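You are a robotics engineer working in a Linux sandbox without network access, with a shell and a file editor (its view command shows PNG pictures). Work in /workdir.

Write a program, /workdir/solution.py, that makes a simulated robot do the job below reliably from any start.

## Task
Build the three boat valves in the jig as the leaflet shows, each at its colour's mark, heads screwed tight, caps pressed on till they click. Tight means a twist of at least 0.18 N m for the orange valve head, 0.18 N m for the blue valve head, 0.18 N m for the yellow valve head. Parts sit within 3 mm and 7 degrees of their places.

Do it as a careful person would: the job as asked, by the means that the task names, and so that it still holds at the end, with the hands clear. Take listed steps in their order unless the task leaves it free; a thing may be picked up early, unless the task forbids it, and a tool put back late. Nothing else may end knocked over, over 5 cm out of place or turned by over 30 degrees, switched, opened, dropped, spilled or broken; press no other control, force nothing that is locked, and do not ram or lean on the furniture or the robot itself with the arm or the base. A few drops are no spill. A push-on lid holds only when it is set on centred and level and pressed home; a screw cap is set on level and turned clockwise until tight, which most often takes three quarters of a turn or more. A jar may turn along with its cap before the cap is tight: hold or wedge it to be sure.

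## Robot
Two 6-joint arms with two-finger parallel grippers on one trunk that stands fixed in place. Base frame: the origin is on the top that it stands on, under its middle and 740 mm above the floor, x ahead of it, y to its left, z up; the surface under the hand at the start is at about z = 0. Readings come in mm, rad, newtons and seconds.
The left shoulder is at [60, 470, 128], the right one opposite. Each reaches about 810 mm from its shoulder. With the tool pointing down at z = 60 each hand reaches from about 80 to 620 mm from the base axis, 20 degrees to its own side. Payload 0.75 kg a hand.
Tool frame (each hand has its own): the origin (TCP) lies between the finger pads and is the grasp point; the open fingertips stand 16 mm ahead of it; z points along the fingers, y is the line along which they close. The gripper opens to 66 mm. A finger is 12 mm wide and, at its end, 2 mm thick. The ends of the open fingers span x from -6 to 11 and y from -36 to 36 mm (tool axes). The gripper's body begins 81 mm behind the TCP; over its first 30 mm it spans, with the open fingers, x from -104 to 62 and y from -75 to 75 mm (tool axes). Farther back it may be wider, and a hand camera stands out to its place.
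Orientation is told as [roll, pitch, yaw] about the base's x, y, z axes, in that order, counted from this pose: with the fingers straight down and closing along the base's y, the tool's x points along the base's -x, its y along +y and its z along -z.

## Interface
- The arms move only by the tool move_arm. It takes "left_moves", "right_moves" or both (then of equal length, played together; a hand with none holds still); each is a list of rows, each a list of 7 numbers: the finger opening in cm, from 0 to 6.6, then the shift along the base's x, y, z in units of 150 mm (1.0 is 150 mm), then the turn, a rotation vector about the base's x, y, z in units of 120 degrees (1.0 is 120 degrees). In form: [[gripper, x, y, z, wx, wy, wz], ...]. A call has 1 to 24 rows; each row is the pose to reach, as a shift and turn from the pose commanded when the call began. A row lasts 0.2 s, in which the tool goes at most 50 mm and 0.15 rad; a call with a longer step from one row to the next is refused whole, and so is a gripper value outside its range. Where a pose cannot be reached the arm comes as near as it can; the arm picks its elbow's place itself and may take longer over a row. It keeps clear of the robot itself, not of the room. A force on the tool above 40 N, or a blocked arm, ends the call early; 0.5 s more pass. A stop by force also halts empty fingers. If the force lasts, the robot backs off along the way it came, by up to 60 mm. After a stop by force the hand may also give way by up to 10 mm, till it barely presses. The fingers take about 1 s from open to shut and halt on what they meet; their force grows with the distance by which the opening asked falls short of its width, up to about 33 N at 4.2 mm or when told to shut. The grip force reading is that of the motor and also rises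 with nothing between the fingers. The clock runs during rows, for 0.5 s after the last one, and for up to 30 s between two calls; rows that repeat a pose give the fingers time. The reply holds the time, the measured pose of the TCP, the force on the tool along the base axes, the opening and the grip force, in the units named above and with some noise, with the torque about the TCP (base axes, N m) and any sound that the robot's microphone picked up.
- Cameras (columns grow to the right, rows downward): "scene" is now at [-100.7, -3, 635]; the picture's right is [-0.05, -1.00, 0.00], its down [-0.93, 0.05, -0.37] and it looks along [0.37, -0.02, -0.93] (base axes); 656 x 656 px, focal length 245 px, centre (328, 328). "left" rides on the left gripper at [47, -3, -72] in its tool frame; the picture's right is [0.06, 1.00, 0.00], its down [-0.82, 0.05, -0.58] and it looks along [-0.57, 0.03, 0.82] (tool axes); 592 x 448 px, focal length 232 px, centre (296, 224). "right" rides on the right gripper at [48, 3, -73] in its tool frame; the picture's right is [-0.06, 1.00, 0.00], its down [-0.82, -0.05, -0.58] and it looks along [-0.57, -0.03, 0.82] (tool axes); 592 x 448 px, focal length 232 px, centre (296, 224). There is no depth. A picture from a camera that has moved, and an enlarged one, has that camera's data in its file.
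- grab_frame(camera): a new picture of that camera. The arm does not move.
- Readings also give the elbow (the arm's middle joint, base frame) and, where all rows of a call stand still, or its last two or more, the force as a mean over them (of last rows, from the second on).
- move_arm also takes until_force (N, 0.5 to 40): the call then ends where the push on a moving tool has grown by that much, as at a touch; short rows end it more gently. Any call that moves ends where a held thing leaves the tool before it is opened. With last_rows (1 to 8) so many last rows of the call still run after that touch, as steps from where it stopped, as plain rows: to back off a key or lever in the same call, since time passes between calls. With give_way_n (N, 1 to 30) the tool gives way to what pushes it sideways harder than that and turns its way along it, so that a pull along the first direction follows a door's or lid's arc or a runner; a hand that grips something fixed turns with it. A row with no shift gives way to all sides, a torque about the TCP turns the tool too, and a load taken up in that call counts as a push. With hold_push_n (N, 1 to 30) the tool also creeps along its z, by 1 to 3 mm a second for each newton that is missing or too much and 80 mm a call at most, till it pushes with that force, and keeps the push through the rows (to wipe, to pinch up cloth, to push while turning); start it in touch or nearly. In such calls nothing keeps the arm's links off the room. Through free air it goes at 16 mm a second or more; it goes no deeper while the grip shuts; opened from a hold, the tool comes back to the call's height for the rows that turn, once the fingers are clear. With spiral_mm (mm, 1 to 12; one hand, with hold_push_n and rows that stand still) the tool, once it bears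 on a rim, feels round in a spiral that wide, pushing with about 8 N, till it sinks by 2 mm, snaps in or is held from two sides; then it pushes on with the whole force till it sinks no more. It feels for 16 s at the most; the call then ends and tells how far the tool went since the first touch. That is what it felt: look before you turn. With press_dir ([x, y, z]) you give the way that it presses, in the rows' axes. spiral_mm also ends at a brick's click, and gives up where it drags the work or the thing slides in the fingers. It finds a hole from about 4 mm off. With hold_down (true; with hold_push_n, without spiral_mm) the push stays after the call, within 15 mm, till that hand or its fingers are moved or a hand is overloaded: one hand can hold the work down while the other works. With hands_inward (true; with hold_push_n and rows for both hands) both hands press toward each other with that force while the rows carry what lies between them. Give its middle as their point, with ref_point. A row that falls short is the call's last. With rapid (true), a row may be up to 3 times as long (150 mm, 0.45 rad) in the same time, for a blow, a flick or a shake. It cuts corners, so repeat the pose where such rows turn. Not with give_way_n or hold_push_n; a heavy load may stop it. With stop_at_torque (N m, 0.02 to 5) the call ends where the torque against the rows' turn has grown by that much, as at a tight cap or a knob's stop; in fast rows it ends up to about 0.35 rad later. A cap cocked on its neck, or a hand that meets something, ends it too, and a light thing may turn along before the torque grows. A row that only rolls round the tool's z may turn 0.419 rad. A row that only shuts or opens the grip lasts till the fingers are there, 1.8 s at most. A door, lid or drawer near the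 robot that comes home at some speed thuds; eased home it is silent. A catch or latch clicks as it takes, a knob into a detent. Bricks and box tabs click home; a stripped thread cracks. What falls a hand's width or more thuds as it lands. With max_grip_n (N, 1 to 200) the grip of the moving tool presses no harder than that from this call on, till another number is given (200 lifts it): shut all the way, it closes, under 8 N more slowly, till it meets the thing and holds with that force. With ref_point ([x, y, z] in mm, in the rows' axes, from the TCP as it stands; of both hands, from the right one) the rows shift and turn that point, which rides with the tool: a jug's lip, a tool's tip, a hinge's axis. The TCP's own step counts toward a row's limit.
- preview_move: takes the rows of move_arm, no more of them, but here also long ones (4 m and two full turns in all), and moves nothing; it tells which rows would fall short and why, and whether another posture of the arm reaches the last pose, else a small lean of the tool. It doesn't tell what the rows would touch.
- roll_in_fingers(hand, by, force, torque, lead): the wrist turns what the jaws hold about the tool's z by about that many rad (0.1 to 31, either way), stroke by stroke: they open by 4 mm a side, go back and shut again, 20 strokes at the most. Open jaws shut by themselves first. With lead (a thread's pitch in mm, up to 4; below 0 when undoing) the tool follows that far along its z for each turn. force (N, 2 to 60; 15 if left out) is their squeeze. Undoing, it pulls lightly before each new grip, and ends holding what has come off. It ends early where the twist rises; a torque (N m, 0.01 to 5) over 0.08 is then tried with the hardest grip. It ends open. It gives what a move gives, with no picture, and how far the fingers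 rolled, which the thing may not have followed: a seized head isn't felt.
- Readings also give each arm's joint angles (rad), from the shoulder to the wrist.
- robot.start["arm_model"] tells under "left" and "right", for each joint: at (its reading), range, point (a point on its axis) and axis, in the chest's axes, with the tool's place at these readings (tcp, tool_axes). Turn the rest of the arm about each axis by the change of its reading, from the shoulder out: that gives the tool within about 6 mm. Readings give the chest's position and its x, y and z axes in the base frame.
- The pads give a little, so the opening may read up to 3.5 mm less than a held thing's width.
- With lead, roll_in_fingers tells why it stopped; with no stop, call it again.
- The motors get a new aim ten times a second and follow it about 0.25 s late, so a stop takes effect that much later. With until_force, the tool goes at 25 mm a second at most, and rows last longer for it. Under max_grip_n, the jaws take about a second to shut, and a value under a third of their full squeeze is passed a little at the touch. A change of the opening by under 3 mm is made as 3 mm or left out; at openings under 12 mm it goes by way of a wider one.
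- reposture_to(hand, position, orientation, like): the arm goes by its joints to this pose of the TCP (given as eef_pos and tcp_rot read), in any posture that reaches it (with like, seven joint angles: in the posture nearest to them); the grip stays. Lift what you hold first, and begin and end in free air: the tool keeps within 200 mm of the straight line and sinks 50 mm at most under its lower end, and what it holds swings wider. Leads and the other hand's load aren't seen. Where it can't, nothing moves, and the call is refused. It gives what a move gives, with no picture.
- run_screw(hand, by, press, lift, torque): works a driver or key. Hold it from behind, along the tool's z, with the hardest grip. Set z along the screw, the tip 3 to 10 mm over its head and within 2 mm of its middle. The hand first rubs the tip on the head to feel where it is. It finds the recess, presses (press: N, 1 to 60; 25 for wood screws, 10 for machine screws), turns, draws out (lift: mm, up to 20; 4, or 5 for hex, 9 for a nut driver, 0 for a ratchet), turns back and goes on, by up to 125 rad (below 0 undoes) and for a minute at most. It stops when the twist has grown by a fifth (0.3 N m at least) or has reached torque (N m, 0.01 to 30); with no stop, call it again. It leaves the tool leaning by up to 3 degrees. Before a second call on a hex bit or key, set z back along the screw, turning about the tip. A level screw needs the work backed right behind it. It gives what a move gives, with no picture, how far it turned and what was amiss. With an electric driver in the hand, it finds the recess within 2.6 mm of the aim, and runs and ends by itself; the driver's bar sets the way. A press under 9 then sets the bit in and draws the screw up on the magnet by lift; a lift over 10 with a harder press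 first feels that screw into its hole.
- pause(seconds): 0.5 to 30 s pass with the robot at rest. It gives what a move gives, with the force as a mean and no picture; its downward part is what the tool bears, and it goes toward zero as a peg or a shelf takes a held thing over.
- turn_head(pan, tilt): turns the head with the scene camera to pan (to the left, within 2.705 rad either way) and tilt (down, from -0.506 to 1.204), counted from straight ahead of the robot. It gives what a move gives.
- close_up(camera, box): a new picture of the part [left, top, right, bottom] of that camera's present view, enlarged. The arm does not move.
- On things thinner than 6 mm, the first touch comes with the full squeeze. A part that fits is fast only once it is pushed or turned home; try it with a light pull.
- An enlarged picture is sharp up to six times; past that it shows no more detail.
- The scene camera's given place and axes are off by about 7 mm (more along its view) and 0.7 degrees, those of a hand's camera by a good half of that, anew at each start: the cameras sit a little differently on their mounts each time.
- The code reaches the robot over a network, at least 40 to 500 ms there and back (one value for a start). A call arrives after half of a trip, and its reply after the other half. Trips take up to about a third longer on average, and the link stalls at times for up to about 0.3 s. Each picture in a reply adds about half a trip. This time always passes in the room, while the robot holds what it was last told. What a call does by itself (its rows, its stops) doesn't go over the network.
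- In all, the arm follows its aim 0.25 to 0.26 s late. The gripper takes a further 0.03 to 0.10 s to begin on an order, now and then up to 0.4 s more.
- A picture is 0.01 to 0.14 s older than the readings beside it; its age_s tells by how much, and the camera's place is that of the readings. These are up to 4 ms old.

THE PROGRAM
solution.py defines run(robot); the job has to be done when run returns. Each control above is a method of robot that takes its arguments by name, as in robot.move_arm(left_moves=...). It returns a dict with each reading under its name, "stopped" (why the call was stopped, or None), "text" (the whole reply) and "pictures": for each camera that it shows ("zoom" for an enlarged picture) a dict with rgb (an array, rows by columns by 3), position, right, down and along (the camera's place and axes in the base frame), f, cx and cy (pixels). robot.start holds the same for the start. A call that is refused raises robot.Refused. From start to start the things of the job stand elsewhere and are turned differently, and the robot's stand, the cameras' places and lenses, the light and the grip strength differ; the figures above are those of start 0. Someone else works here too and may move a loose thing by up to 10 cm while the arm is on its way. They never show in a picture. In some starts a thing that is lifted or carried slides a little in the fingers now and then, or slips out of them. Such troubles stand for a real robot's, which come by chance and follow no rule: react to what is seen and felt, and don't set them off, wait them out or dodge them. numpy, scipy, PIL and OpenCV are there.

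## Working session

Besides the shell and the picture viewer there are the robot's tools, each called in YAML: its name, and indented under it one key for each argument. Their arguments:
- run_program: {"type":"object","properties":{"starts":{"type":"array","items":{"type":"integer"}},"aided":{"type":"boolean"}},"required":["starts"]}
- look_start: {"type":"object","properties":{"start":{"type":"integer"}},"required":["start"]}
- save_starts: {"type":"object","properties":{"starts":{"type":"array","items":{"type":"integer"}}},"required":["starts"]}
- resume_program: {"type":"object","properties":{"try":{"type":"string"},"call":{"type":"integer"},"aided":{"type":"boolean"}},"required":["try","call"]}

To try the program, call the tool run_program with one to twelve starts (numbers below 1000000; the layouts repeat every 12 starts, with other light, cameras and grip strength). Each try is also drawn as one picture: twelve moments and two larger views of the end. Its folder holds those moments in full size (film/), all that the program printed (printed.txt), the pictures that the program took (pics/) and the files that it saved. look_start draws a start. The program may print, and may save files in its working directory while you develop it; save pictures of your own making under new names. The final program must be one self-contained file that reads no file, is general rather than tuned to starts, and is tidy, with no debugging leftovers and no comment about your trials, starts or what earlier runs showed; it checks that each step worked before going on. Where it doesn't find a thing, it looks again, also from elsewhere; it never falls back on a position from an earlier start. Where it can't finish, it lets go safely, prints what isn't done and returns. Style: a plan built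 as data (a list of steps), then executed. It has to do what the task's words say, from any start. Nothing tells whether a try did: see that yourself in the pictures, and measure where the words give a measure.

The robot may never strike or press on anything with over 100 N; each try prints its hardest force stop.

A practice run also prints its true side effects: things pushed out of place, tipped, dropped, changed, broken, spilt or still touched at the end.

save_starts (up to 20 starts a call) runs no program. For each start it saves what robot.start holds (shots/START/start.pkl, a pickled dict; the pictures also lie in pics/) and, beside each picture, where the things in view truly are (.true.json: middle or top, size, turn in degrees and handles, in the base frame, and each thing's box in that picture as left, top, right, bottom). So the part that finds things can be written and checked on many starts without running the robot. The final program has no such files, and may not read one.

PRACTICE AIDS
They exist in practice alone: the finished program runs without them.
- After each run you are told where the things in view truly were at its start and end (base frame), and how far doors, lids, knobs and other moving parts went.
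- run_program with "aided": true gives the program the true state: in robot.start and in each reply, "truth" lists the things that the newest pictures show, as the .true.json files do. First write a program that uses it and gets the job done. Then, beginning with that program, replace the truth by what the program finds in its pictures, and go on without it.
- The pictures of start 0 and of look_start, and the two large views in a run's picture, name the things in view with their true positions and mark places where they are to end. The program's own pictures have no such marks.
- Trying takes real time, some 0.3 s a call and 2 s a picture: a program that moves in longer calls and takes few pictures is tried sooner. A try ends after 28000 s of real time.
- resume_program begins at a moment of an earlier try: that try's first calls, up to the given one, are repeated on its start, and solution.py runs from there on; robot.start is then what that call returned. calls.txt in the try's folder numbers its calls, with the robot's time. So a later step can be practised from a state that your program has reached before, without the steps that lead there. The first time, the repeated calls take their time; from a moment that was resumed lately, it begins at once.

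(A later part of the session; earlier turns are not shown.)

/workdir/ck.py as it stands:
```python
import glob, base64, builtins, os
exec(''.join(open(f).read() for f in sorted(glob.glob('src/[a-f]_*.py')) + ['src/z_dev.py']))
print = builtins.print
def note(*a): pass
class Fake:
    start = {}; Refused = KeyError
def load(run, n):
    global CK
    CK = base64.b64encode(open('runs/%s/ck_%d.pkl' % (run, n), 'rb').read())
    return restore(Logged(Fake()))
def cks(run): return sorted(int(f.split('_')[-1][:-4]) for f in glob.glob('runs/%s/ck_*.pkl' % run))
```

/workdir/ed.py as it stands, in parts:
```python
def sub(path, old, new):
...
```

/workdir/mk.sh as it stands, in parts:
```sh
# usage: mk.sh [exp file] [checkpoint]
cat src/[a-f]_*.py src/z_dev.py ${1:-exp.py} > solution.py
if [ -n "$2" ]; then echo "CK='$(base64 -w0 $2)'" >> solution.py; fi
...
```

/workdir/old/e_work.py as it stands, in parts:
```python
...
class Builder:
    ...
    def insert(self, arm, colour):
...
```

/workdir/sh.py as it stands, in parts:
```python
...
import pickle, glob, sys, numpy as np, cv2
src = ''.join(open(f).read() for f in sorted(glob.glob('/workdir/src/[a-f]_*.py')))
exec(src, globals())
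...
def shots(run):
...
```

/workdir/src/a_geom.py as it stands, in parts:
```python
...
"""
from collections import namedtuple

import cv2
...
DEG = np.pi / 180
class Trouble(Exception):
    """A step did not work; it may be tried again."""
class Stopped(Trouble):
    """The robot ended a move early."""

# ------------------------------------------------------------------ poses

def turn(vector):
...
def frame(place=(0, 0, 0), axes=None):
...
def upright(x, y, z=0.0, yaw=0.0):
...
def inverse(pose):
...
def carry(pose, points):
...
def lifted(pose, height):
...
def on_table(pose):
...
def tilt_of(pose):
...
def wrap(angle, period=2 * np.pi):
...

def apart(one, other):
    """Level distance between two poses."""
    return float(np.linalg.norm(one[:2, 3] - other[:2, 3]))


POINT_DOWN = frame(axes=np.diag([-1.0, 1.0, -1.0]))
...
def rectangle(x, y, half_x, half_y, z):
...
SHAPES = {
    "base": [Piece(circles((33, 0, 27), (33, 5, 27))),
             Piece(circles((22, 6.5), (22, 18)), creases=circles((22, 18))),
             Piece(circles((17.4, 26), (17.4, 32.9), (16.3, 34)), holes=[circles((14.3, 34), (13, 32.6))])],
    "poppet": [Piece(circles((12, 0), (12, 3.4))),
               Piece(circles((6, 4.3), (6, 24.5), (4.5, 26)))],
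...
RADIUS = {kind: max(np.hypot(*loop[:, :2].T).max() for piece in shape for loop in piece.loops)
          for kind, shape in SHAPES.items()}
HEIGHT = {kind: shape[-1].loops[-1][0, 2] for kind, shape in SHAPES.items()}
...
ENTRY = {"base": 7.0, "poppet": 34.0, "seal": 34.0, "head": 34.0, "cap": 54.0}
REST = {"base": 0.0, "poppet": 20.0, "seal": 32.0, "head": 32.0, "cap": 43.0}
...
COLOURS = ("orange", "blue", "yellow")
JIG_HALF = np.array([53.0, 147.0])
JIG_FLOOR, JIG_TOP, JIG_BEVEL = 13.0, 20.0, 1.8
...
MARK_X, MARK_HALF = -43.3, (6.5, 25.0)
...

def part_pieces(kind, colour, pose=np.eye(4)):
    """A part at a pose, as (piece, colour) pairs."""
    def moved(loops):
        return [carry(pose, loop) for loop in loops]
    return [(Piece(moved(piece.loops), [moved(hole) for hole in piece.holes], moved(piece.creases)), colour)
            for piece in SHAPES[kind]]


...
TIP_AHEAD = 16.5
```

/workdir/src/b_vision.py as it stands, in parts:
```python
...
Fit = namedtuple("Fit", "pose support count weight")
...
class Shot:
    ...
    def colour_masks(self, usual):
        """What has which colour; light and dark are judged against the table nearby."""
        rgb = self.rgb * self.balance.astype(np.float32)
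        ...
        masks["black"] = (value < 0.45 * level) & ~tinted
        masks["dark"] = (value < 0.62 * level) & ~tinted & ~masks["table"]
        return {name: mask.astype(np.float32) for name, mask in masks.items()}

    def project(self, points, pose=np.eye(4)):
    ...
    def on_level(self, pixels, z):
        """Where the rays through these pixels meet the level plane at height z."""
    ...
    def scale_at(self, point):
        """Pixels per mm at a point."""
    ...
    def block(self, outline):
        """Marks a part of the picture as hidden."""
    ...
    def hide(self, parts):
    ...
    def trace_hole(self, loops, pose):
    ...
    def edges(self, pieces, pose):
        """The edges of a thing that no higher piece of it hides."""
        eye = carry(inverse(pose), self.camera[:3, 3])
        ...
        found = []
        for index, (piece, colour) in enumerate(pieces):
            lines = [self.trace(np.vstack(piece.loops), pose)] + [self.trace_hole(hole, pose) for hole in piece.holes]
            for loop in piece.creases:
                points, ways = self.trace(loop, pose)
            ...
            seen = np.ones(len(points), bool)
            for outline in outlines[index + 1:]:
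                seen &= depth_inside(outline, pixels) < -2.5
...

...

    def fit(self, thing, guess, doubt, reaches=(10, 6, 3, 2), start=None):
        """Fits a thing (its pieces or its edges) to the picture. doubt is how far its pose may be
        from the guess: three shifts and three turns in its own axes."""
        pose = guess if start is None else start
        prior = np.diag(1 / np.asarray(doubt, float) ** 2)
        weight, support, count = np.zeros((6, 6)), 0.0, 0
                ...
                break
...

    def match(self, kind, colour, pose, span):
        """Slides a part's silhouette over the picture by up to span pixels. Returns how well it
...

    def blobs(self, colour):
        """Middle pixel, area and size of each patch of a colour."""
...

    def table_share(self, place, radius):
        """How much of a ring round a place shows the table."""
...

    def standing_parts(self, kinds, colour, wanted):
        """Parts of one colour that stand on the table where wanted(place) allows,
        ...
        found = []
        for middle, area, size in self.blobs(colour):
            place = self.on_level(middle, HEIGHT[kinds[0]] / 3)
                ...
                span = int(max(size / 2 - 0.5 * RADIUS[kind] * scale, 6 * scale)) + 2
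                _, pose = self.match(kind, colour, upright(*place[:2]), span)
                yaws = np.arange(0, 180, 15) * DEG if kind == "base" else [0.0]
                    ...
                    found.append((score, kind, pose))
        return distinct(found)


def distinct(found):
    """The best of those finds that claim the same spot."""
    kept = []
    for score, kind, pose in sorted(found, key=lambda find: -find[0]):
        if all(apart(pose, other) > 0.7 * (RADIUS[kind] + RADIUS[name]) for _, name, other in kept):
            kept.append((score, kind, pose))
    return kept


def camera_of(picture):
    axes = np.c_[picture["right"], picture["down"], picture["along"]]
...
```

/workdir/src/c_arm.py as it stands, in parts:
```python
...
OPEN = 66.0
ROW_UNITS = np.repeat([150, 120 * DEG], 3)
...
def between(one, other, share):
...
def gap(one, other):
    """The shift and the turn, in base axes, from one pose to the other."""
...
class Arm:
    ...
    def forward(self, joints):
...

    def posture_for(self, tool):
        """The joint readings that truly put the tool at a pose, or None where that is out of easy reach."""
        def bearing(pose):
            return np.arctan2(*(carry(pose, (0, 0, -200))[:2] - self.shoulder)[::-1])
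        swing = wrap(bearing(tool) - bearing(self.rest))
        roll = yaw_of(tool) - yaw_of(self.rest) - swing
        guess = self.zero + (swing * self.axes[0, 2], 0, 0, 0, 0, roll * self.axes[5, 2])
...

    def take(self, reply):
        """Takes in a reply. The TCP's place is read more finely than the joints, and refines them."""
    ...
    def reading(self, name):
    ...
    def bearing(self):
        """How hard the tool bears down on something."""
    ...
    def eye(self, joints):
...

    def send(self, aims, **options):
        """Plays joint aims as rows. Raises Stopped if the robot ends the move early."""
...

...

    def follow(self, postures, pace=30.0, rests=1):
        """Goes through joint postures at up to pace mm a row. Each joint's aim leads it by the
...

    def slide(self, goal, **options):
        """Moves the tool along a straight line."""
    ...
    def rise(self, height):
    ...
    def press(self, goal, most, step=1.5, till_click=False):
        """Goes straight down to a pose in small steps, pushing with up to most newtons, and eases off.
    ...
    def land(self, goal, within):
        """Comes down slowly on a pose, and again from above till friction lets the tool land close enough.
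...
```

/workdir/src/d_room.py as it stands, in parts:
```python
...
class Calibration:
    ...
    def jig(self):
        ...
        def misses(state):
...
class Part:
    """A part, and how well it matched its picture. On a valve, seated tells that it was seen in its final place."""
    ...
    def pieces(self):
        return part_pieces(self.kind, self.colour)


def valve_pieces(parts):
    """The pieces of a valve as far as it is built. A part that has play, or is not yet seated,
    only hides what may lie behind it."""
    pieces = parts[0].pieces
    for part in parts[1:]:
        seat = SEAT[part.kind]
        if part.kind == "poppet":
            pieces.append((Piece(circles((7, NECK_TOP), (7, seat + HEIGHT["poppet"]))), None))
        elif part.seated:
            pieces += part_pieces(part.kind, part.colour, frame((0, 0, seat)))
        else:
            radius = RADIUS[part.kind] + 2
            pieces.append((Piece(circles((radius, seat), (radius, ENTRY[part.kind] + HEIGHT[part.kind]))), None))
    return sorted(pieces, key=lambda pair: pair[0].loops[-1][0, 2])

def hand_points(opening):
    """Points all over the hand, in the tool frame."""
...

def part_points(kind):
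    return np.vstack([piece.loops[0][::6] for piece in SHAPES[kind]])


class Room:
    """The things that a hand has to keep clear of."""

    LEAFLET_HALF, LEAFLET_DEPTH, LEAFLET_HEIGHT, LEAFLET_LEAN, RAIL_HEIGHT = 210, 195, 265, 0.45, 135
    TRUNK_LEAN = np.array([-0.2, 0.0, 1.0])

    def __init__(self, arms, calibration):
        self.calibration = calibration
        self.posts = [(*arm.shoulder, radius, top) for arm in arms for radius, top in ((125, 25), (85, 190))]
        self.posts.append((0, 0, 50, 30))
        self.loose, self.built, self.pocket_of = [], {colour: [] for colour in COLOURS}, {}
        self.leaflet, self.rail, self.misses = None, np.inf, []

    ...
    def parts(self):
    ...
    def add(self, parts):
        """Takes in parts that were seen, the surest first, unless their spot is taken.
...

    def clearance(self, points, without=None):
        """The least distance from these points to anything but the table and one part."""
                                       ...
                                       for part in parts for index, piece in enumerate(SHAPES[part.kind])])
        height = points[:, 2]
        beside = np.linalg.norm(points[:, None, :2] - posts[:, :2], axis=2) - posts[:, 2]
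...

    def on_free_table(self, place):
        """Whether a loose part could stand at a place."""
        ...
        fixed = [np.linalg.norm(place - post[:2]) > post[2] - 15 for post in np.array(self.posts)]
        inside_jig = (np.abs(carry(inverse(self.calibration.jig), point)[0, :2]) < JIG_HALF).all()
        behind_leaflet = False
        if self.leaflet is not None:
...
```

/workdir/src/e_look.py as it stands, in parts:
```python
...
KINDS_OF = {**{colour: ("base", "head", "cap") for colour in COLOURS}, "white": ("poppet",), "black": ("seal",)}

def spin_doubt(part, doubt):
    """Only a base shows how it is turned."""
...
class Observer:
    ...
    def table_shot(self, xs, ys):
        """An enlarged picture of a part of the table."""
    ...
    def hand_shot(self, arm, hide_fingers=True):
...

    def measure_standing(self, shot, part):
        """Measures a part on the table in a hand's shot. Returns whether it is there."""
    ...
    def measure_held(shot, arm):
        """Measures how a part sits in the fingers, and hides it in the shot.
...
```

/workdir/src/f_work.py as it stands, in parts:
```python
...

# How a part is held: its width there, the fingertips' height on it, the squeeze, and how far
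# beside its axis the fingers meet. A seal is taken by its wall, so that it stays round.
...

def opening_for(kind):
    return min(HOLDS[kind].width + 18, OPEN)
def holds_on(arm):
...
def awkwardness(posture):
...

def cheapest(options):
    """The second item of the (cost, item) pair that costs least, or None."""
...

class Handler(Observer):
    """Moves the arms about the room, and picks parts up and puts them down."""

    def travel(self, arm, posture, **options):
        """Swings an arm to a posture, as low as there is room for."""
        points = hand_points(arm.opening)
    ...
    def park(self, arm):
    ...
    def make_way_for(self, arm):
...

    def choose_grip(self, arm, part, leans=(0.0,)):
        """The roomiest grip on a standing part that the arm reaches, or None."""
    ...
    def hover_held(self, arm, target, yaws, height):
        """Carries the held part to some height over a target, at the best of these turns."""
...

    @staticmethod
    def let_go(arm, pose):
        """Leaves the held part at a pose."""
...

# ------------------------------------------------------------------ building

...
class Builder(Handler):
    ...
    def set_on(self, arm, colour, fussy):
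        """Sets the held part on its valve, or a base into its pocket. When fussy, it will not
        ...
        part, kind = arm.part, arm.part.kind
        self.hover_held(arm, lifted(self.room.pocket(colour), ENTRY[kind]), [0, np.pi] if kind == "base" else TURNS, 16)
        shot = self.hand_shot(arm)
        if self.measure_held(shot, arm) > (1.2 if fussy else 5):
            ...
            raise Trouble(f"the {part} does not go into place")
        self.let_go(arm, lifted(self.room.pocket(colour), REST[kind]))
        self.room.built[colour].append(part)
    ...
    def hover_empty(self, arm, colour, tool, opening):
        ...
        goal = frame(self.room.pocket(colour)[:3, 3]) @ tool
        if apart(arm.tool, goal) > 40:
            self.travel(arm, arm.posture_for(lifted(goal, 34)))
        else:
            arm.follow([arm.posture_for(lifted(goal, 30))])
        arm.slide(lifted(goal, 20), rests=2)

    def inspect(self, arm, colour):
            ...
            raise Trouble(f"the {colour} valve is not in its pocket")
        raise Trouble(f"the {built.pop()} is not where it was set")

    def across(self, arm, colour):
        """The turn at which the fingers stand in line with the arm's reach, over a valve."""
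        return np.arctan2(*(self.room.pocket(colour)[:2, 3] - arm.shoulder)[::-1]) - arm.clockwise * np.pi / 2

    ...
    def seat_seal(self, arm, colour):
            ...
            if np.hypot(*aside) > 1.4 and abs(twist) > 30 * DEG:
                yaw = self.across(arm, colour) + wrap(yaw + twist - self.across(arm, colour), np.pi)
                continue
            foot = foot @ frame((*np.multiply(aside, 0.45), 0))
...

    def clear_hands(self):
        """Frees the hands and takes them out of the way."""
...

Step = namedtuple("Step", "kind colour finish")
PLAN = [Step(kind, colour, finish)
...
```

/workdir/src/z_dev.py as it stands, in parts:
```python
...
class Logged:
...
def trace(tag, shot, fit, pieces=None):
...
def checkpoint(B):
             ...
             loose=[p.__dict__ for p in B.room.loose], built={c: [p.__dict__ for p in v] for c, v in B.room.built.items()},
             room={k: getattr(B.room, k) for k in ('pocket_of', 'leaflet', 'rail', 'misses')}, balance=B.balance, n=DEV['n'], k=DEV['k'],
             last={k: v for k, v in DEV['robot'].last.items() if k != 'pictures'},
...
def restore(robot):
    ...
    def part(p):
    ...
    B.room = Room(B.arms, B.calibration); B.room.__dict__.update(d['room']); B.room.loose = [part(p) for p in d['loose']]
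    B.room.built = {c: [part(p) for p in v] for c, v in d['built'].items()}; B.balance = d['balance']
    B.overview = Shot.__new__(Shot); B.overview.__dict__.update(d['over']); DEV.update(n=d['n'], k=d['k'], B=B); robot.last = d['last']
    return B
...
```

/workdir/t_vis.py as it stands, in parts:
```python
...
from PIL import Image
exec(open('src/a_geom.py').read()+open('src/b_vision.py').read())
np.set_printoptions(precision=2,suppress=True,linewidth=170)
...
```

View /tmp/a.png

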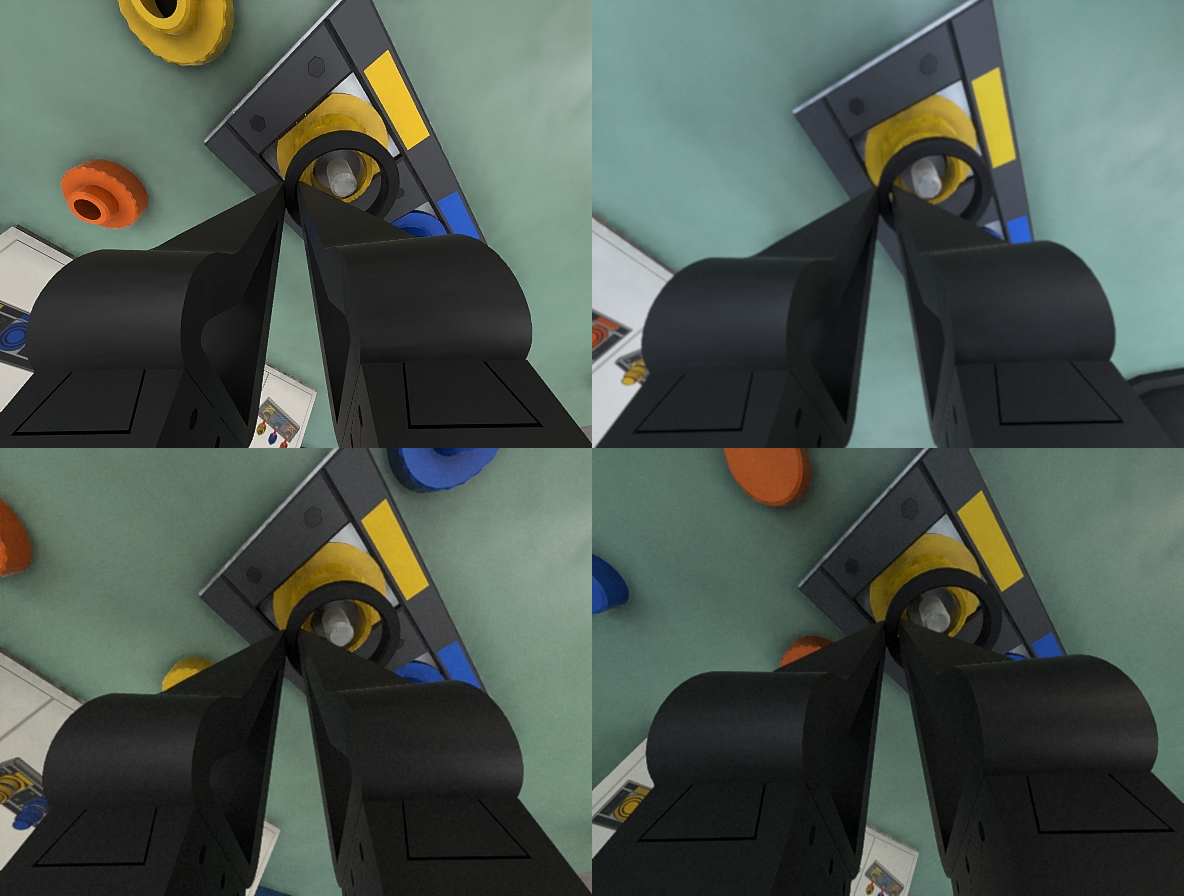

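```bash
cd /workdir && cp -r src old/src_026 && cat > /tmp/e1.py <<'E'
import sys; sys.path.insert(0, '/workdir')
from ed import *
A, B, C, D, E_, F = ['src/' + n for n in ('a_geom.py', 'b_vision.py', 'c_arm.py', 'd_room.py', 'e_look.py', 'f_work.py')]
sub(A, "from collections import namedtuple\n", "import re\nfrom collections import namedtuple\n")
sub(A, '''def apart(one, other):''', '''def heading(way):
    return np.arctan2(way[1], way[0])


def apart(one, other):''')

# ---- arm
sub(C, '''        def bearing(pose):
            return np.arctan2(*(carry(pose, (0, 0, -200))[:2] - self.shoulder)[::-1])
        swing = wrap(bearing(tool) - bearing(self.rest))
''', '''        swing = wrap(self.toward(carry(tool, (0, 0, -200))) - self.toward(carry(self.rest, (0, 0, -200))))
''')
sub(C, '''    def posture_for(self, tool):''', '''    def toward(self, point):
        return heading(point[:2] - self.shoulder)

    def distance_to(self, pose):
        return float(np.linalg.norm(pose[:2, 3] - self.shoulder))

    def posture_for(self, tool):''')
between(C, "    def send(self, aims", "    def follow(", '''    def rows(self, aims):
        """Joint aims as the argument of a move."""
        origin = self.forward(self.aim)
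        rows = [[self.opening / 10, *(gap(origin, self.forward(aim)) / ROW_UNITS)] for aim in aims]
        return {f"{self.side}_moves": np.array(rows).tolist()}

    def allows(self, tool):
        """Whether the arm can come down on a pose, and a little round it, without meeting the robot itself."""
        shifts = ((0, 0, 40), (5, 5, -5), (5, -5, -5), (-5, -5, -5), (-5, 5, -5))
        postures = [self.posture_for(frame(shift) @ tool) for shift in shifts]
        if any(posture is None for posture in postures):
            return False
        way = list(np.linspace(self.aim, postures[0], 8)[1:-1])
        short = self.robot.preview_move(**self.rows(way + postures)).get(f"{self.side} hand would fall short", "")
        note("preview", short[:150])
        return all(int(row) <= len(way) for row in re.findall(r"\\d+", short.split("(")[0]))

    def send(self, aims, **options):
        """Plays joint aims as rows. Raises Stopped if the robot ends the move early or stays far short."""
        for first in range(0, len(aims), 20):
            batch = aims[first:first + 20]
            try:
                self.take(self.robot.move_arm(**self.rows(batch), **options))
            except self.robot.Refused as refusal:
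                raise Trouble(f"the {self.side} hand's move was refused: {refusal}") from None
            self.aim = batch[-1]
            miss = np.linalg.norm(gap(self.forward(self.joints), self.forward(self.aim))[:3])
            short = "out of reach" in self.reply["text"] and miss > 18 and batch[-1] is aims[-1]
            if self.reply["stopped"] or short:
                self.aim, self.preload = self.joints, np.zeros(6)
                raise Stopped(f"the {self.side} hand was stopped: {self.reply['stopped'] or 'out of reach'}")

    def grip(self, opening, squeeze=200):
        """Opens or shuts the fingers, with the joints' aims eased so that the tool does not creep."""
        if self.preload.any():
            aim, self.preload = self.aim - self.preload, np.zeros(6)
            self.send([aim])
        self.opening = opening
        self.send([self.aim] * 3, **({} if opening else {"max_grip_n": squeeze}))

''')

# ---- room
sub(D, '''        self.posts = [(*arm.shoulder, radius, top) for arm in arms for radius, top in ((125, 25), (85, 190))]
        self.posts.append((0, 0, 50, 30))
''', '''        self.posts = [(0, 0, 50, 30)] + [(*(arm.shoulder + (x, 0)), radius, top)
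                                         for arm in arms for x, radius, top in self.ARM_FOOT]
''')
sub(D, '''    TRUNK_LEAN = np.array([-0.2, 0.0, 1.0])
''', '''    TRUNK_LEAN = np.array([-0.2, 0.0, 1.0])
    ARM_FOOT = ((0, 114, 10), (0, 76, 88), (0, 48, 165), (-110, 62, 72), (-180, 62, 72))    # x, radius, top
''')
between(D, "    def clearance(self", "        height = points[:, 2]", '''    def clearance(self, points, without=()):
        """The least distance from these points to anything but the table and some parts."""
        posts = np.array(self.posts + [post for part in self.parts if part not in without for post in part.posts])
''')
sub(D, '''        return part_pieces(self.kind, self.colour)
''', '''        return part_pieces(self.kind, self.colour)

    @property
    def points(self):
        return carry(self.pose, part_points(self.kind))

    @property
    def standing(self):
        return tilt_of(self.pose) < 5 * DEG and abs(self.pose[2, 3]) < 4

    @property
    def posts(self):
        """Upright cylinders (x, y, radius, top) that hold the part."""
        clouds = [carry(self.pose, np.vstack(piece.loops)) for piece in SHAPES[self.kind]]
        return [(*cloud.mean(0)[:2], np.hypot(*(cloud - cloud.mean(0))[:, :2].T).max(), cloud[:, 2].max())
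                for cloud in clouds]
''')
sub(D, "np.vstack([piece.loops[0][::6] for piece in SHAPES[kind]])", "np.vstack([loop[::6] for piece in SHAPES[kind] for loop in piece.loops])")
E
python3 /tmp/e1.py && python3 - <<'E'
import time
from ck import *
B=load('026_start5', cks('026_start5')[3])
p=B.room.loose[0]
t=time.time()
for i in range(100): B.room.clearance(hand_points(60))
print((time.time()-t)*10,'ms')
t=time.time()
for i in range(100): B.arms[0].posture_for(upright(300,300,50,i/100)@POINT_DOWN)
print((time.time()-t)*10,'ms')
E
```

```text
1.2659764289855957 ms
1.2986111640930176 ms
```

```bash
cd /workdir && cat > /tmp/e2.py <<'E'
import sys; sys.path.insert(0, '/workdir')
from ed import *
A, B, C, D, E_, F = ['src/' + n for n in ('a_geom.py', 'b_vision.py', 'c_arm.py', 'd_room.py', 'e_look.py', 'f_work.py')]
sub(A, '''# ------------------------------------------------------------------ poses
''', '''class Missing(Trouble):
    """A part is not to be found."""


# ------------------------------------------------------------------ poses
''')
sub(A, '''def part_pieces(kind''', '''def part_points(kind):
    return np.vstack([loop[::6] for piece in SHAPES[kind] for loop in piece.loops])


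def part_pieces(kind''')
between(D, "def part_points(kind):", "class Room:", "")

# ---- vision
sub(B, '''            lines = [self.trace(np.vstack(piece.loops), pose)] + [self.trace_hole(hole, pose) for hole in piece.holes]
''', '''            above = eye[2] > piece.loops[-1][0, 2]
            lines = [self.trace(np.vstack(piece.loops), pose)]
            lines += [self.trace_hole(hole, pose) for hole in piece.holes if above]
''')
sub(B, "for outline in outlines[index + 1:]:", "for outline in outlines[index + 1:] if above else outlines[:index]:")
sub(B, '"""The edges of a thing that no higher piece of it hides."""', '"""The edges of a thing that no nearer piece of it hides."""')
sub(B, '''def fit(self, thing, guess, doubt, reaches=(10, 6, 3, 2), start=None):
        """Fits a thing (its pieces or its edges) to the picture. doubt is how far its pose may be
        from the guess: three shifts and three turns in its own axes."""''', '''def fit(self, thing, guess, doubt, reaches=(10, 6, 3, 2), start=None, known=0):
        """Fits a thing (its pieces or its edges) to the picture. doubt is how far its pose may be
        from the guess: three shifts and three turns in its own axes. known is the weight of an earlier fit."""''')
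sub(B, "prior = np.diag(1 / np.asarray(doubt, float) ** 2)", "prior = np.diag(1 / np.asarray(doubt, float) ** 2) + known")
sub(B, '''        masks["dark"] =''', '''        masks["rubber"] = (value < 0.3 * level) & ~tinted
        masks["dark"] =''')
between(B, "    def blobs(self", "    def table_share", '''    def patches(self, colour, height):
        """The places, at a height, of those patches of a colour that may be parts, and their sizes in mm."""
        mask = cv2.morphologyEx((self.masks[colour] * self.clear).astype(np.uint8), cv2.MORPH_OPEN, np.ones((2, 2)))
        _, _, boxes, middles = cv2.connectedComponentsWithStats(mask)
        found = []
        for box, middle in zip(boxes[1:], middles[1:]):
            place = self.on_level(middle + 0.5, height)
            scale = self.scale_at(place)
            if 180 < box[4] / scale ** 2 < 12000 and max(box[2:4]) / scale < 220:
                found.append((place, max(box[2:4]) / scale))
        return found

''')
between(B, "        for middle, area, size in self.blobs(colour):", "                _, pose = self.match(kind, colour, upright(*place[:2]), span)", '''        for place, size in self.patches(colour, HEIGHT[kinds[0]] / 3):
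            scale = self.scale_at(place)
            for kind in kinds if wanted(place[:2]) else ():
                span = int(max(size / 2 - 0.5 * RADIUS[kind], 6) * scale) + 2
''')
sub(B, '''def distinct(found):''', '''def attitudes(kind):
    """Turns that sample the ways in which a part may lie."""
    tilts = np.array([20, 45] if kind == "seal" else [20, 45, 70, 90, 110, 135]) * DEG
    spins = np.arange(0, 180, 30) * DEG if kind == "base" else [0]
    ways = [(0, 0)] + [(way, tilt) for tilt in tilts for way in np.arange(0, 360, 30) * DEG]
    ways += [(0, np.pi)] if kind in ("head", "cap") else []
    return [Rotation.from_euler("ZYZ", (way, tilt, spin)).as_matrix() for way, tilt in ways for spin in spins]


def distinct(found):''')
sub(B, '''        return distinct(found)
''', '''        return distinct(found)

    def lying_guesses(self, kind, colour, place, size, floors):
        """The likeliest poses of a part that makes a patch, if it may lie anyhow on one of these floors."""
        pixel, scale, guesses = self.project(place), self.scale_at(place), []
        span = int(max(size / 2 - 0.7 * RADIUS[kind], 6) * scale) + 2
        for axes in attitudes(kind):
            cloud = part_points(kind) @ axes.T
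            for floor in floors:
                middle = self.on_level(pixel, floor + cloud[:, 2].mean() - cloud[:, 2].min())
                guesses.append(self.match(kind, colour, frame(middle - cloud.mean(0), axes), span))
        return [pose for score, pose in sorted(guesses, key=lambda guess: -guess[0])[:10] if score > 0.4]
''')

# ---- room
sub(D, "self.leaflet, self.rail, self.misses = None, np.inf, []", "self.leaflet, self.rail, self.misses, self.patches = None, np.inf, [], []")
sub(D, '''    def on_free_table(self, place):''', '''    def off_jig(self, place):
        """How far a place lies outside the jig."""
        return (np.abs(carry(inverse(self.calibration.jig), (*place[:2], 0))[:2]) - JIG_HALF).max()

    def on_free_table(self, place):''')
sub(D, '''        inside_jig = (np.abs(carry(inverse(self.calibration.jig), point)[0, :2]) < JIG_HALF).all()
''', '')
sub(D, '''        return all(fixed) and not inside_jig and not behind_leaflet and -150 < place[0] < self.rail \\
            and abs(place[1]) < 660''', '''        on_top = -150 < place[0] < self.rail and abs(place[1]) < 660
        return all(fixed) and on_top and self.off_jig(place) > 0 and not behind_leaflet''')
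sub(D, '''    @property
    def pieces(self):''', '''    @property
    def likely(self):
        return self.score > (0.6 if self.kind == "seal" else 0.7)

    @property
    def pieces(self):''')

# ---- looking
between(E_, "    @staticmethod\n    def parts_in", "    def measure_standing", '''    def hide_known(self, shot, colour):
        """Hides what is known to be there, unless something of another colour, this one, lies before it."""
        clear, parts = shot.clear.copy(), [part for part in self.room.parts if part.likely]
        shot.hide(parts)
        shot.clear |= clear & (shot.masks[colour] > 0)
        shot.hide([part for part in parts if shade_of(part.colour) == colour])
        if colour in COLOURS:
            mark = rectangle(MARK_X, self.room.pocket_of[colour], *np.add(MARK_HALF, 1.5), JIG_TOP)
            shot.block(shot.project(mark, self.calibration.jig))

    def take_in(self, shots):
        """Notes the parts that stand on the table, and where else patches of the parts' colours are."""
        self.room.add([Part(kind, colour, pose, score) for shot in shots for colour, kinds in KINDS_OF.items()
                       for score, kind, pose in shot.standing_parts(kinds, colour, self.room.on_free_table)])
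        for shot in shots:
            clear = shot.clear
            for colour in KINDS_OF:
                shot.clear = clear.copy()
                self.hide_known(shot, shade_of(colour))
                for place, size in shot.patches(shade_of(colour), 12):
                    in_the_open = self.room.on_free_table(place[:2]) and shot.table_share(place[:2], 45) > 0.35
                    if size < 110 and (in_the_open or self.room.off_jig(place) < 25):
                        self.room.patches.append((colour, place))

    def survey(self, afresh=True):
        """Lists the loose parts that the scene camera sees."""
        if afresh:
            self.room.loose, self.room.patches = [], []
        self.take_in([self.table_shot((-100, 650), ys) for ys in ((170, 640), (-240, 240), (-640, -170))])
        note("survey", [(str(p), np.round(p.pose[:2, 3]).tolist(), round(p.score, 2)) for p in self.room.loose])
        note("patches", [(c, np.round(p[:2]).tolist()) for c, p in self.room.patches])

    def find_lying(self, shots, kind, colour, near):
        """The part of a kind that two shots show near a place, however it lies, or None."""
        shade, found = shade_of(colour), []
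        pieces, doubt = part_pieces(kind, shade), [8, 8, 8, 0.25, 0.25, 0.3 if kind == "base" else 1e-3]
        for shot in shots:
            self.hide_known(shot, shade)
        for place, size in shots[0].patches(shade, 15):
            if np.linalg.norm(place[:2] - near[:2]) > 110:
                continue
            floors = (0, JIG_TOP, JIG_TOP + 20) if self.room.off_jig(place) < 10 else (0,)
            for pose in shots[0].lying_guesses(kind, shade, place, size, floors):
                fits = [Fit(pose, 0, 0, 0)]
                for shot, reaches in zip(shots * 2, ((10, 6, 3), (14, 8, 5, 3), (4, 2), (3, 2))):
                    fits.append(shot.fit(pieces, fits[-1].pose, doubt, reaches, known=0.3 * fits[-1].weight))
                pose = fits[-1].pose
                scores = [shot.match(kind, shade, pose, 2)[0] for shot in shots] + [fit.support for fit in fits[-2:]]
                found.append(Part(kind, colour, pose, np.mean(scores)))
        best = max(found, key=lambda part: part.score, default=None)
        note("lying", [(np.round(p.pose[:3, 3]).tolist(), round(tilt_of(p.pose) / DEG), round(p.score, 2)) for p in found])
        if best is not None:  # dev
            trace("lying " + str(best), shots[1], Fit(best.pose, best.score, 0, 0), pieces)
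        return best if best is not None and best.likely else None

    def measure_lying(self, shot, part):
        """Measures a part that does not stand on the table in a hand's shot. Returns whether it is there."""
        pieces = part_pieces(part.kind, shade_of(part.colour))
        fit = shot.fit(pieces, part.pose, [2, 2, 2, 0.04, 0.04, spin_doubt(part, 0.05)], (8, 5, 3, 2))
        trace("lying " + str(part), shot, fit, pieces)
        if fit.support > 0.45:
            part.pose = fit.pose
        return fit.support > 0.45

''')
sub(E_, '''def spin_doubt(''', '''def shade_of(colour):
    """The mask that shows a part of this colour even where it lies on the dark jig."""
    return "rubber" if colour == "black" else colour


def spin_doubt(''')

# ---- handling
between(F, "# How a part is held", "def opening_for", '''# How a part is held: its width there, the fingertips' height on it, the pads' height when the fingers
# lie across it, the squeeze, and how far beside its axis the fingers meet.
# A seal is taken by its wall, so that it stays round.
Hold = namedtuple("Hold", "width tips across squeeze aside")
HOLDS = {
    "base": Hold(34.8, 21.5, 30.0, 25, 0.0),
    "poppet": Hold(12.0, 18.0, 16.0, 15, 0.0),
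    "seal": Hold(5.0, 4.0, 4.0, 15, 21.0),
    "head": Hold(48.6, 3.5, 8.0, 25, 0.0),
    "cap": Hold(35.0, 4.0, 8.0, 12, 0.0),
}
PAD_MIDDLE, PAD_DEPTH = 2.8, 4.0
HOVER = 60.0
TURNS = np.arange(-11, 13) * 15 * DEG
SLANTS = np.arange(-40, 41, 8) * DEG


def tips_at(height, yaw, forward=PAD_MIDDLE):
    """The tool's pose with the fingertips this high over the origin."""
    return upright(0, 0, height, yaw) @ POINT_DOWN @ frame((-forward, 0, -TIP_AHEAD))


def leaning(yaw, lean):
    return frame(axes=turn((0, 0, yaw)) @ turn((0, -lean, 0)))


def grips_on(part, slants):
    """Tool poses that hold a part, with the fingers at these slants, as (cost, pose) pairs.
    The fingers close across the part's axis and about level; the nearer they are to that axis, the better."""
    hold, tilt = HOLDS[part.kind], tilt_of(part.pose)
    seat = frame(part.pose[:3, 3]) @ leaning(heading(part.pose[:3, 2]), -tilt)
    points, floor = hand_points(hold.width), max(part.points[:, 2].min(), 0)
    for yaw in TURNS[np.abs(np.sin(tilt) * np.sin(TURNS)) < 0.4]:
        for lean in np.arctan2(np.sin(tilt) * np.cos(yaw), np.cos(tilt)) + np.asarray(slants):
            height = np.interp(abs(lean), (0, np.pi / 2), (hold.tips + PAD_DEPTH, hold.across))
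            tool = seat @ lifted(leaning(yaw, lean), height) @ tips_at(-PAD_DEPTH, 0) @ frame((0, -hold.aside, 0))
            sunk = floor + 2.5 - carry(tool, points)[:, 2].min()
            if sunk < 4:
                yield 30 * abs(lean) + 10 * abs(tool[2, 1]), lifted(tool, max(sunk, 0))


def ways_to_stand(arm, spot):
    """Tool poses that stand the held part on a spot, as (cost, pose) pairs.
    A part that is held too far askew for that is left to fall upright."""
    lean, level = np.arctan2(arm.held[0, 2], -arm.held[2, 2]), inverse(arm.held)
    for rest in {lean - np.clip(lean, -slant, slant) for slant in SLANTS[-3:]}:
        tool = frame(axes=turn(-rest * level[:3, 1])) @ level
        tool = lifted(tool, -carry(tool @ arm.held, part_points(arm.part.kind))[:, 2].min())
        for yaw in TURNS:
            yield 30 * abs(rest), spot @ upright(0, 0, 0, yaw) @ tool


''')
between(F, "def cheapest(options):", "class Handler", '''def by_cost(options):
    """The items of (cost, item) pairs, the cheapest first."""
    return [item for _, item in sorted(options, key=lambda option: option[0])]


''')
sub(F, '''class Handler(Observer):
    """Moves the arms about the room, and picks parts up and puts them down."""
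''', '''class Handler(Observer):
    """Moves the arms about the room, and picks parts up and puts them down."""

    lost = None
''')
between(F, "    def choose_grip(self", "# ------------------------------------------------------------------ building", '''    def roomy(self, arm, options, opening, without=(), hover=HOVER):
        """Of some (cost, tool pose) pairs, the poses that the arm reaches clear of the room, the best first."""
        points, found = hand_points(opening), []
        for cost, tool in options:
            posture = arm.posture_for(lifted(tool, hover))
            room = 0 if posture is None else self.room.clearance(carry(tool, points), without)
            if room > 1.5:
                found.append((cost + max(12 - room, 0) + awkwardness(posture), tool))
        return by_cost(found)

    def choose(self, arm, *terms, **more):
        """The best of the roomy tool poses that is clear of the robot itself, or None."""
        tools = self.roomy(arm, *terms, **more)
        if tools:
            self.make_way_for(arm)
        return next(filter(arm.allows, tools[:8] + tools[8::3]), None)

    def pick(self, arm, part, grip):
        """Picks a part up with the tool at about this pose."""
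        hold, standing = HOLDS[part.kind], part.standing
        grip = frame(-carry(part.pose, (0, 0, hold.across))) @ grip

        def tool(height):
            return lifted(frame(carry(part.pose, (0, 0, hold.across))) @ grip, height)

        def look():
            if not (self.measure_standing if standing else self.measure_lying)(self.hand_shot(arm), part):
                self.room.misses.append(part.pose)
                raise Trouble(f"the {part} is not where it was")
        arm.opening = opening_for(part.kind)
        self.travel(arm, arm.posture_for(tool(HOVER)), rests=2)
        look()
        depth = part.points[:, 2].max() - carry(tool(0), (PAD_MIDDLE, 0, TIP_AHEAD))[2]
        arm.slide(tool(max(depth + 8, 16)), rests=2)
        look()
        if arm.land(tool(0), 1.8) > 2.5:
            raise Trouble(f"the fingers do not get round the {part}")
        arm.grip(0.0, hold.squeeze)
        note("gripped", arm.width, arm.reading("grip_force"))
        arm.held = inverse(arm.tool) @ part.pose
        arm.held[1, 3] -= carry(arm.held, (0, 0, hold.across))[1] - hold.aside
        arm.part = part
        if not holds_on(arm) or self.measure_held(self.hand_shot(arm), arm) > 6:
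            arm.part = None
            raise Trouble(f"the fingers missed the {part}")
        note("tips", carry(inverse(arm.held), (PAD_MIDDLE, 0, TIP_AHEAD)))
        self.room.loose.remove(part)
        arm.rise(48)

    def hover(self, arm, tool, height):
        """Brings the hand to some height over a pose."""
        self.travel(arm, arm.posture_for(lifted(tool, height + 12)))
        arm.slide(lifted(tool, height), rests=2)

    @staticmethod
    def let_go(arm, pose, margin):
        """Leaves the held part at a pose."""
        part, arm.part = arm.part, None
        part.pose = pose
        arm.grip(min(HOLDS[part.kind].width + margin, OPEN))
        arm.rise(35)

    def free_spots(self, arm, taker):
        """Places on the table where the held part could be left for the taker, the best first."""
        options, tried = [], []
        for place in np.mgrid[45:520:15.0, -405:406:15.0].reshape(2, -1).T:
            spot = upright(*place)
            room = self.room.clearance(np.array([[*place, 1.0]])) - RADIUS[arm.part.kind]
            near, far = sorted((arm.distance_to(spot), taker.distance_to(spot)))
            if room > 12 and arm.distance_to(spot) < 600 and far < 700:
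                cramped = 2 * max(40 - room, 0) + max(160 - np.linalg.norm(place), 0) + max(240 - near, 0)
                options.append((2 * cramped + max(far - 450, 0) + 100 * (far > 560) + apart(spot, arm.tool) / 10, spot))
        for spot in by_cost(options):
            if all(apart(spot, other) > 28 for other in tried):
                tried.append(spot)
                yield spot

    def put_down(self, arm, taker):
        """Stands the held part on the table where the taker can pick it up."""
        part, opening = arm.part, opening_for(arm.part.kind)
        shot = self.table_shot((-100, 650), (-420, 420))
        shot.hide([Part(part.kind, part.colour, arm.tool @ arm.held, 1)])
        self.take_in([shot])
        for spot in self.free_spots(arm, taker):
            grips = grips_on(Part(part.kind, part.colour, spot, 1), [0] if taker is arm else SLANTS)
            tool = self.choose(arm, ways_to_stand(arm, spot), opening, hover=47)
            if tool is not None and self.roomy(taker, grips, opening):
                break
        else:
            raise Trouble(f"there is no room to set the {part} down")
        note("spot", spot[:2, 3], tilt_of(tool @ arm.held) / DEG)
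        self.hover(arm, tool, 35)
        arm.slide(lifted(tool, 9), pace=6)
        arm.press(lifted(tool, -4), 5, 2.0)
        self.let_go(arm, on_table(arm.tool @ arm.held), 14)
        self.room.loose.append(part)

    def fitters(self, colour):
        """The arms that can work on a valve, the nearer first."""
        pocket = self.room.pocket(colour)
        arms = sorted(self.arms, key=lambda arm: arm.distance_to(pocket))
        return arms[:1] + [arm for arm in arms[1:] if arm.distance_to(pocket) < 545]

    def examine(self, kind, colour, place):
        """Looks closely at a place from two sides, for a part that may lie there anyhow."""
        spot = upright(*place[:2], 25)
        views = [(30 * abs(slant), spot @ leaning(yaw, slant) @ tips_at(85, 0, 40))
                 for yaw in TURNS[::2] for slant in SLANTS[1::2]]
        for arm in sorted(self.arms, key=lambda arm: abs(arm.distance_to(spot) - 350)):
            view = self.choose(arm, views, OPEN, hover=25)
            if view is not None:
                arm.opening, shots = OPEN, []
                self.travel(arm, arm.posture_for(view))
                for aside in (-30, 30):
                    arm.slide(view @ frame((0, aside, 0)), rests=3)
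                    shots.append(self.hand_shot(arm))
                part = self.find_lying(shots, kind, colour, place)
                if part is not None:
                    self.room.loose = [other for other in self.room.loose if other.likely or apart(other.pose, part.pose) > 40]
                    self.room.loose.append(part)
                return

    def look_around(self):
        """Looks over the table from many sides, with the arms in ever other places. Yields after each look."""
        for bearing in (0.0, 0.7, -0.7, 1.4, -1.4):
            for arm in self.arms:
                angle = -np.sign(arm.shoulder[1]) * bearing
                posture = arm.posture_for(upright(*arm.shoulder, 210, angle) @ frame((300, 0, 0)) @ POINT_DOWN)
                if posture is not None:
                    self.make_way_for(arm)
                    self.travel(arm, posture, rests=3)
                    self.take_in([self.hand_shot(arm)])
                    self.survey(afresh=False)
                    yield

    def search(self, kind, colour):
        """Looks for a part where it was lost, at patches of its colour, on the jig and all round.
        Yields after each look."""
        examined = []

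        def look_at(places):
            for place in places:
                if all(np.linalg.norm(place[:2] - other[:2]) > 45 for other in examined):
                    examined.append(place)
                    self.examine(kind, colour, place)
                    yield

        def patches():
            return [place for shade, place in self.room.patches if shade == colour]
        if self.lost:
            place = self.lost.pose[:3, 3]
            yield from look_at(sorted(patches(), key=lambda other: np.linalg.norm(other - place))[:2] + [place])
        yield from look_at(patches())
        for _ in self.look_around():
            yield
            yield from look_at(patches())
        yield from look_at(self.room.pocket(valve)[:3, 3] for valve in COLOURS)

    def candidates(self, kind, valve):
        """The loose parts that may serve for a valve. Searches while there is no likely one,
        or a lost one is not accounted for. Those that lie amiss come before all others."""
        colour = {"poppet": "white", "seal": "black"}.get(kind, valve)
        lacking = sum(all(part.kind != kind for part in built) for built in self.room.built.values())
        needed = lacking if self.lost and colour != valve else 1

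        def known():
            return [part for part in self.room.loose if (part.kind, part.colour) == (kind, colour)]

        def likely():
            return [part for part in known() if part.likely]
        if len(likely()) < needed:
            for _ in self.search(kind, colour):
                if len(likely()) >= needed:
                    break
        if not known():
            raise Missing(f"no {kind} for the {valve} valve is to be seen")
        amiss = [part for part in likely() if not part.standing]
        self.lost = amiss[0] if amiss else None
        return amiss or likely() or [max(known(), key=lambda part: part.score)]

    def fetch(self, kind, valve):
        """Picks up a part for a valve, and returns the arm. A part that cannot be taken straight from above
        by an arm that reaches the valve is first stood on the table where it can."""
        fitters = self.fitters(valve)
        others = [arm for arm in self.arms if arm not in fitters]
        for _ in range(5):
            parts = sorted(self.candidates(kind, valve), key=lambda part: fitters[0].distance_to(part.pose))
            ways = [(part, arm, [0]) for part in parts for arm in fitters if part.standing]
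            direct = len(ways)
            ways += [(part, arm, SLANTS) for arms in (fitters, others) for part in parts for arm in arms]
            for index, (part, arm, slants) in enumerate(ways):
                grip = self.choose(arm, grips_on(part, slants), opening_for(kind), [part])
                if grip is not None:
                    break
            else:
                raise Trouble(f"the {parts[0]} cannot be reached")
            note("fetch", part, arm.side, index < direct, "slant %.0f" % (180 - tilt_of(grip) / DEG))
            self.pick(arm, part, grip)
            if index < direct:
                return arm
            self.put_down(arm, arm if arm in fitters else fitters[0])
        raise Trouble(f"the {kind} for the {valve} valve cannot be brought within reach")


''')
sub(F, '''        self.hover_held(arm, lifted(self.room.pocket(colour), ENTRY[kind]), [0, np.pi] if kind == "base" else TURNS, 16)
''', '''        entry = lifted(self.room.pocket(colour), ENTRY[kind])
        options = [(0, entry @ upright(0, 0, 0, yaw) @ inverse(arm.held)) for yaw in ([0, np.pi] if kind == "base" else TURNS)]
        over = self.choose(arm, options, opening_for(kind), self.room.built[colour], hover=28)
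        if over is None:
            raise Trouble(f"there is no room to set the {part} on")
        self.hover(arm, over, 16)
''')
sub(F, "self.let_go(arm, lifted(self.room.pocket(colour), REST[kind]))", "self.let_go(arm, lifted(self.room.pocket(colour), REST[kind]), 8)")
sub(F, '''        if apart(arm.tool, goal) > 40:
            self.travel(arm, arm.posture_for(lifted(goal, 34)))
        else:
            arm.follow([arm.posture_for(lifted(goal, 30))])
''', '''        posture = arm.posture_for(lifted(goal, 32))
        if posture is None or apart(arm.tool, goal) > 40:
            self.travel(arm, posture)
        else:
            arm.follow([posture])
''')
sub(F, '''        raise Trouble(f"the {built.pop()} is not where it was set")''', '''        self.lost = built.pop()
        raise Trouble(f"the {self.lost} is not where it was set")''')
sub(F, "return np.arctan2(*(self.room.pocket(colour)[:2, 3] - arm.shoulder)[::-1]) - arm.clockwise * np.pi / 2", "return arm.toward(self.room.pocket(colour)[:3, 3]) - arm.clockwise * np.pi / 2")
sub(F, "                yaw = self.across(arm, colour) + wrap(yaw + twist - self.across(arm, colour), np.pi)\n", "                yaw = arm.toward(foot[:3, 3]) + wrap(yaw + twist - arm.toward(foot[:3, 3]), np.pi)\n")
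between(F, "    def clear_hands(self):", "Step = namedtuple", '''    def note_losses(self, colour):
        """Notes where a part has left the fingers. One that fell right on its valve may sit there well enough."""
        for arm in self.arms:
            if arm.part and not holds_on(arm):
                part, arm.part = arm.part, None
                part.pose = arm.tool @ arm.held
                if apart(part.pose, self.room.pocket(colour)) < 8:
                    self.room.built[colour].append(part)
                else:
                    self.lost = part

    def clear_hands(self):
        """Frees the hands and takes them out of the way."""
        for arm in self.arms:
            if holds_on(arm):
                arm.rise(20)
                self.put_down(arm, arm)
            elif arm.tool[2, 3] < 150:
                arm.part = None
                arm.grip(min(arm.width + 8, OPEN))
                arm.rise(40)
            arm.part = None
            self.park(arm)

    def carry_out(self, step):
        """Does one step of the plan, trying again after trouble. Returns whether it is done."""
        built = self.room.built[step.colour]
        for attempt in range(10):
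            checkpoint(self)
            try:
                if attempt:
                    self.clear_hands()
                    self.survey()
                arm = self.fitters(step.colour)[0]
                if step.kind not in [part.kind for part in built]:
                    arm = self.fetch(step.kind, step.colour)
                    self.set_on(arm, step.colour, fussy=attempt < 5)
                step.finish(self, arm, step.colour)
                return True
            except Trouble as trouble:
                print(f"{step.colour} {step.kind}: {trouble}")
                self.note_losses(step.colour)
                if isinstance(trouble, Missing):
                    break
        return False


''')
sub('src/z_dev.py', "for k in ('pocket_of', 'leaflet', 'rail', 'misses')}", "for k in ('pocket_of', 'leaflet', 'rail', 'misses', 'patches')}, lost=B.lost and B.lost.__dict__")
sub('src/z_dev.py', "B.balance = d['balance']\n", "B.balance = d['balance']; B.lost = d.get('lost') and part(d['lost'])\n")
E
python3 /tmp/e2.py && grep -n "LIKELY\|parts_in\|cheapest\|hover_held\|grip_on\|blobs" src/*.py; cp exp_full.py exp.py; sh mk.sh exp.py; wc -l solution.py
```

```text
src/f_work.py:70:    """The items of (cost, item) pairs, the cheapest first."""
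1904 solution.py
```

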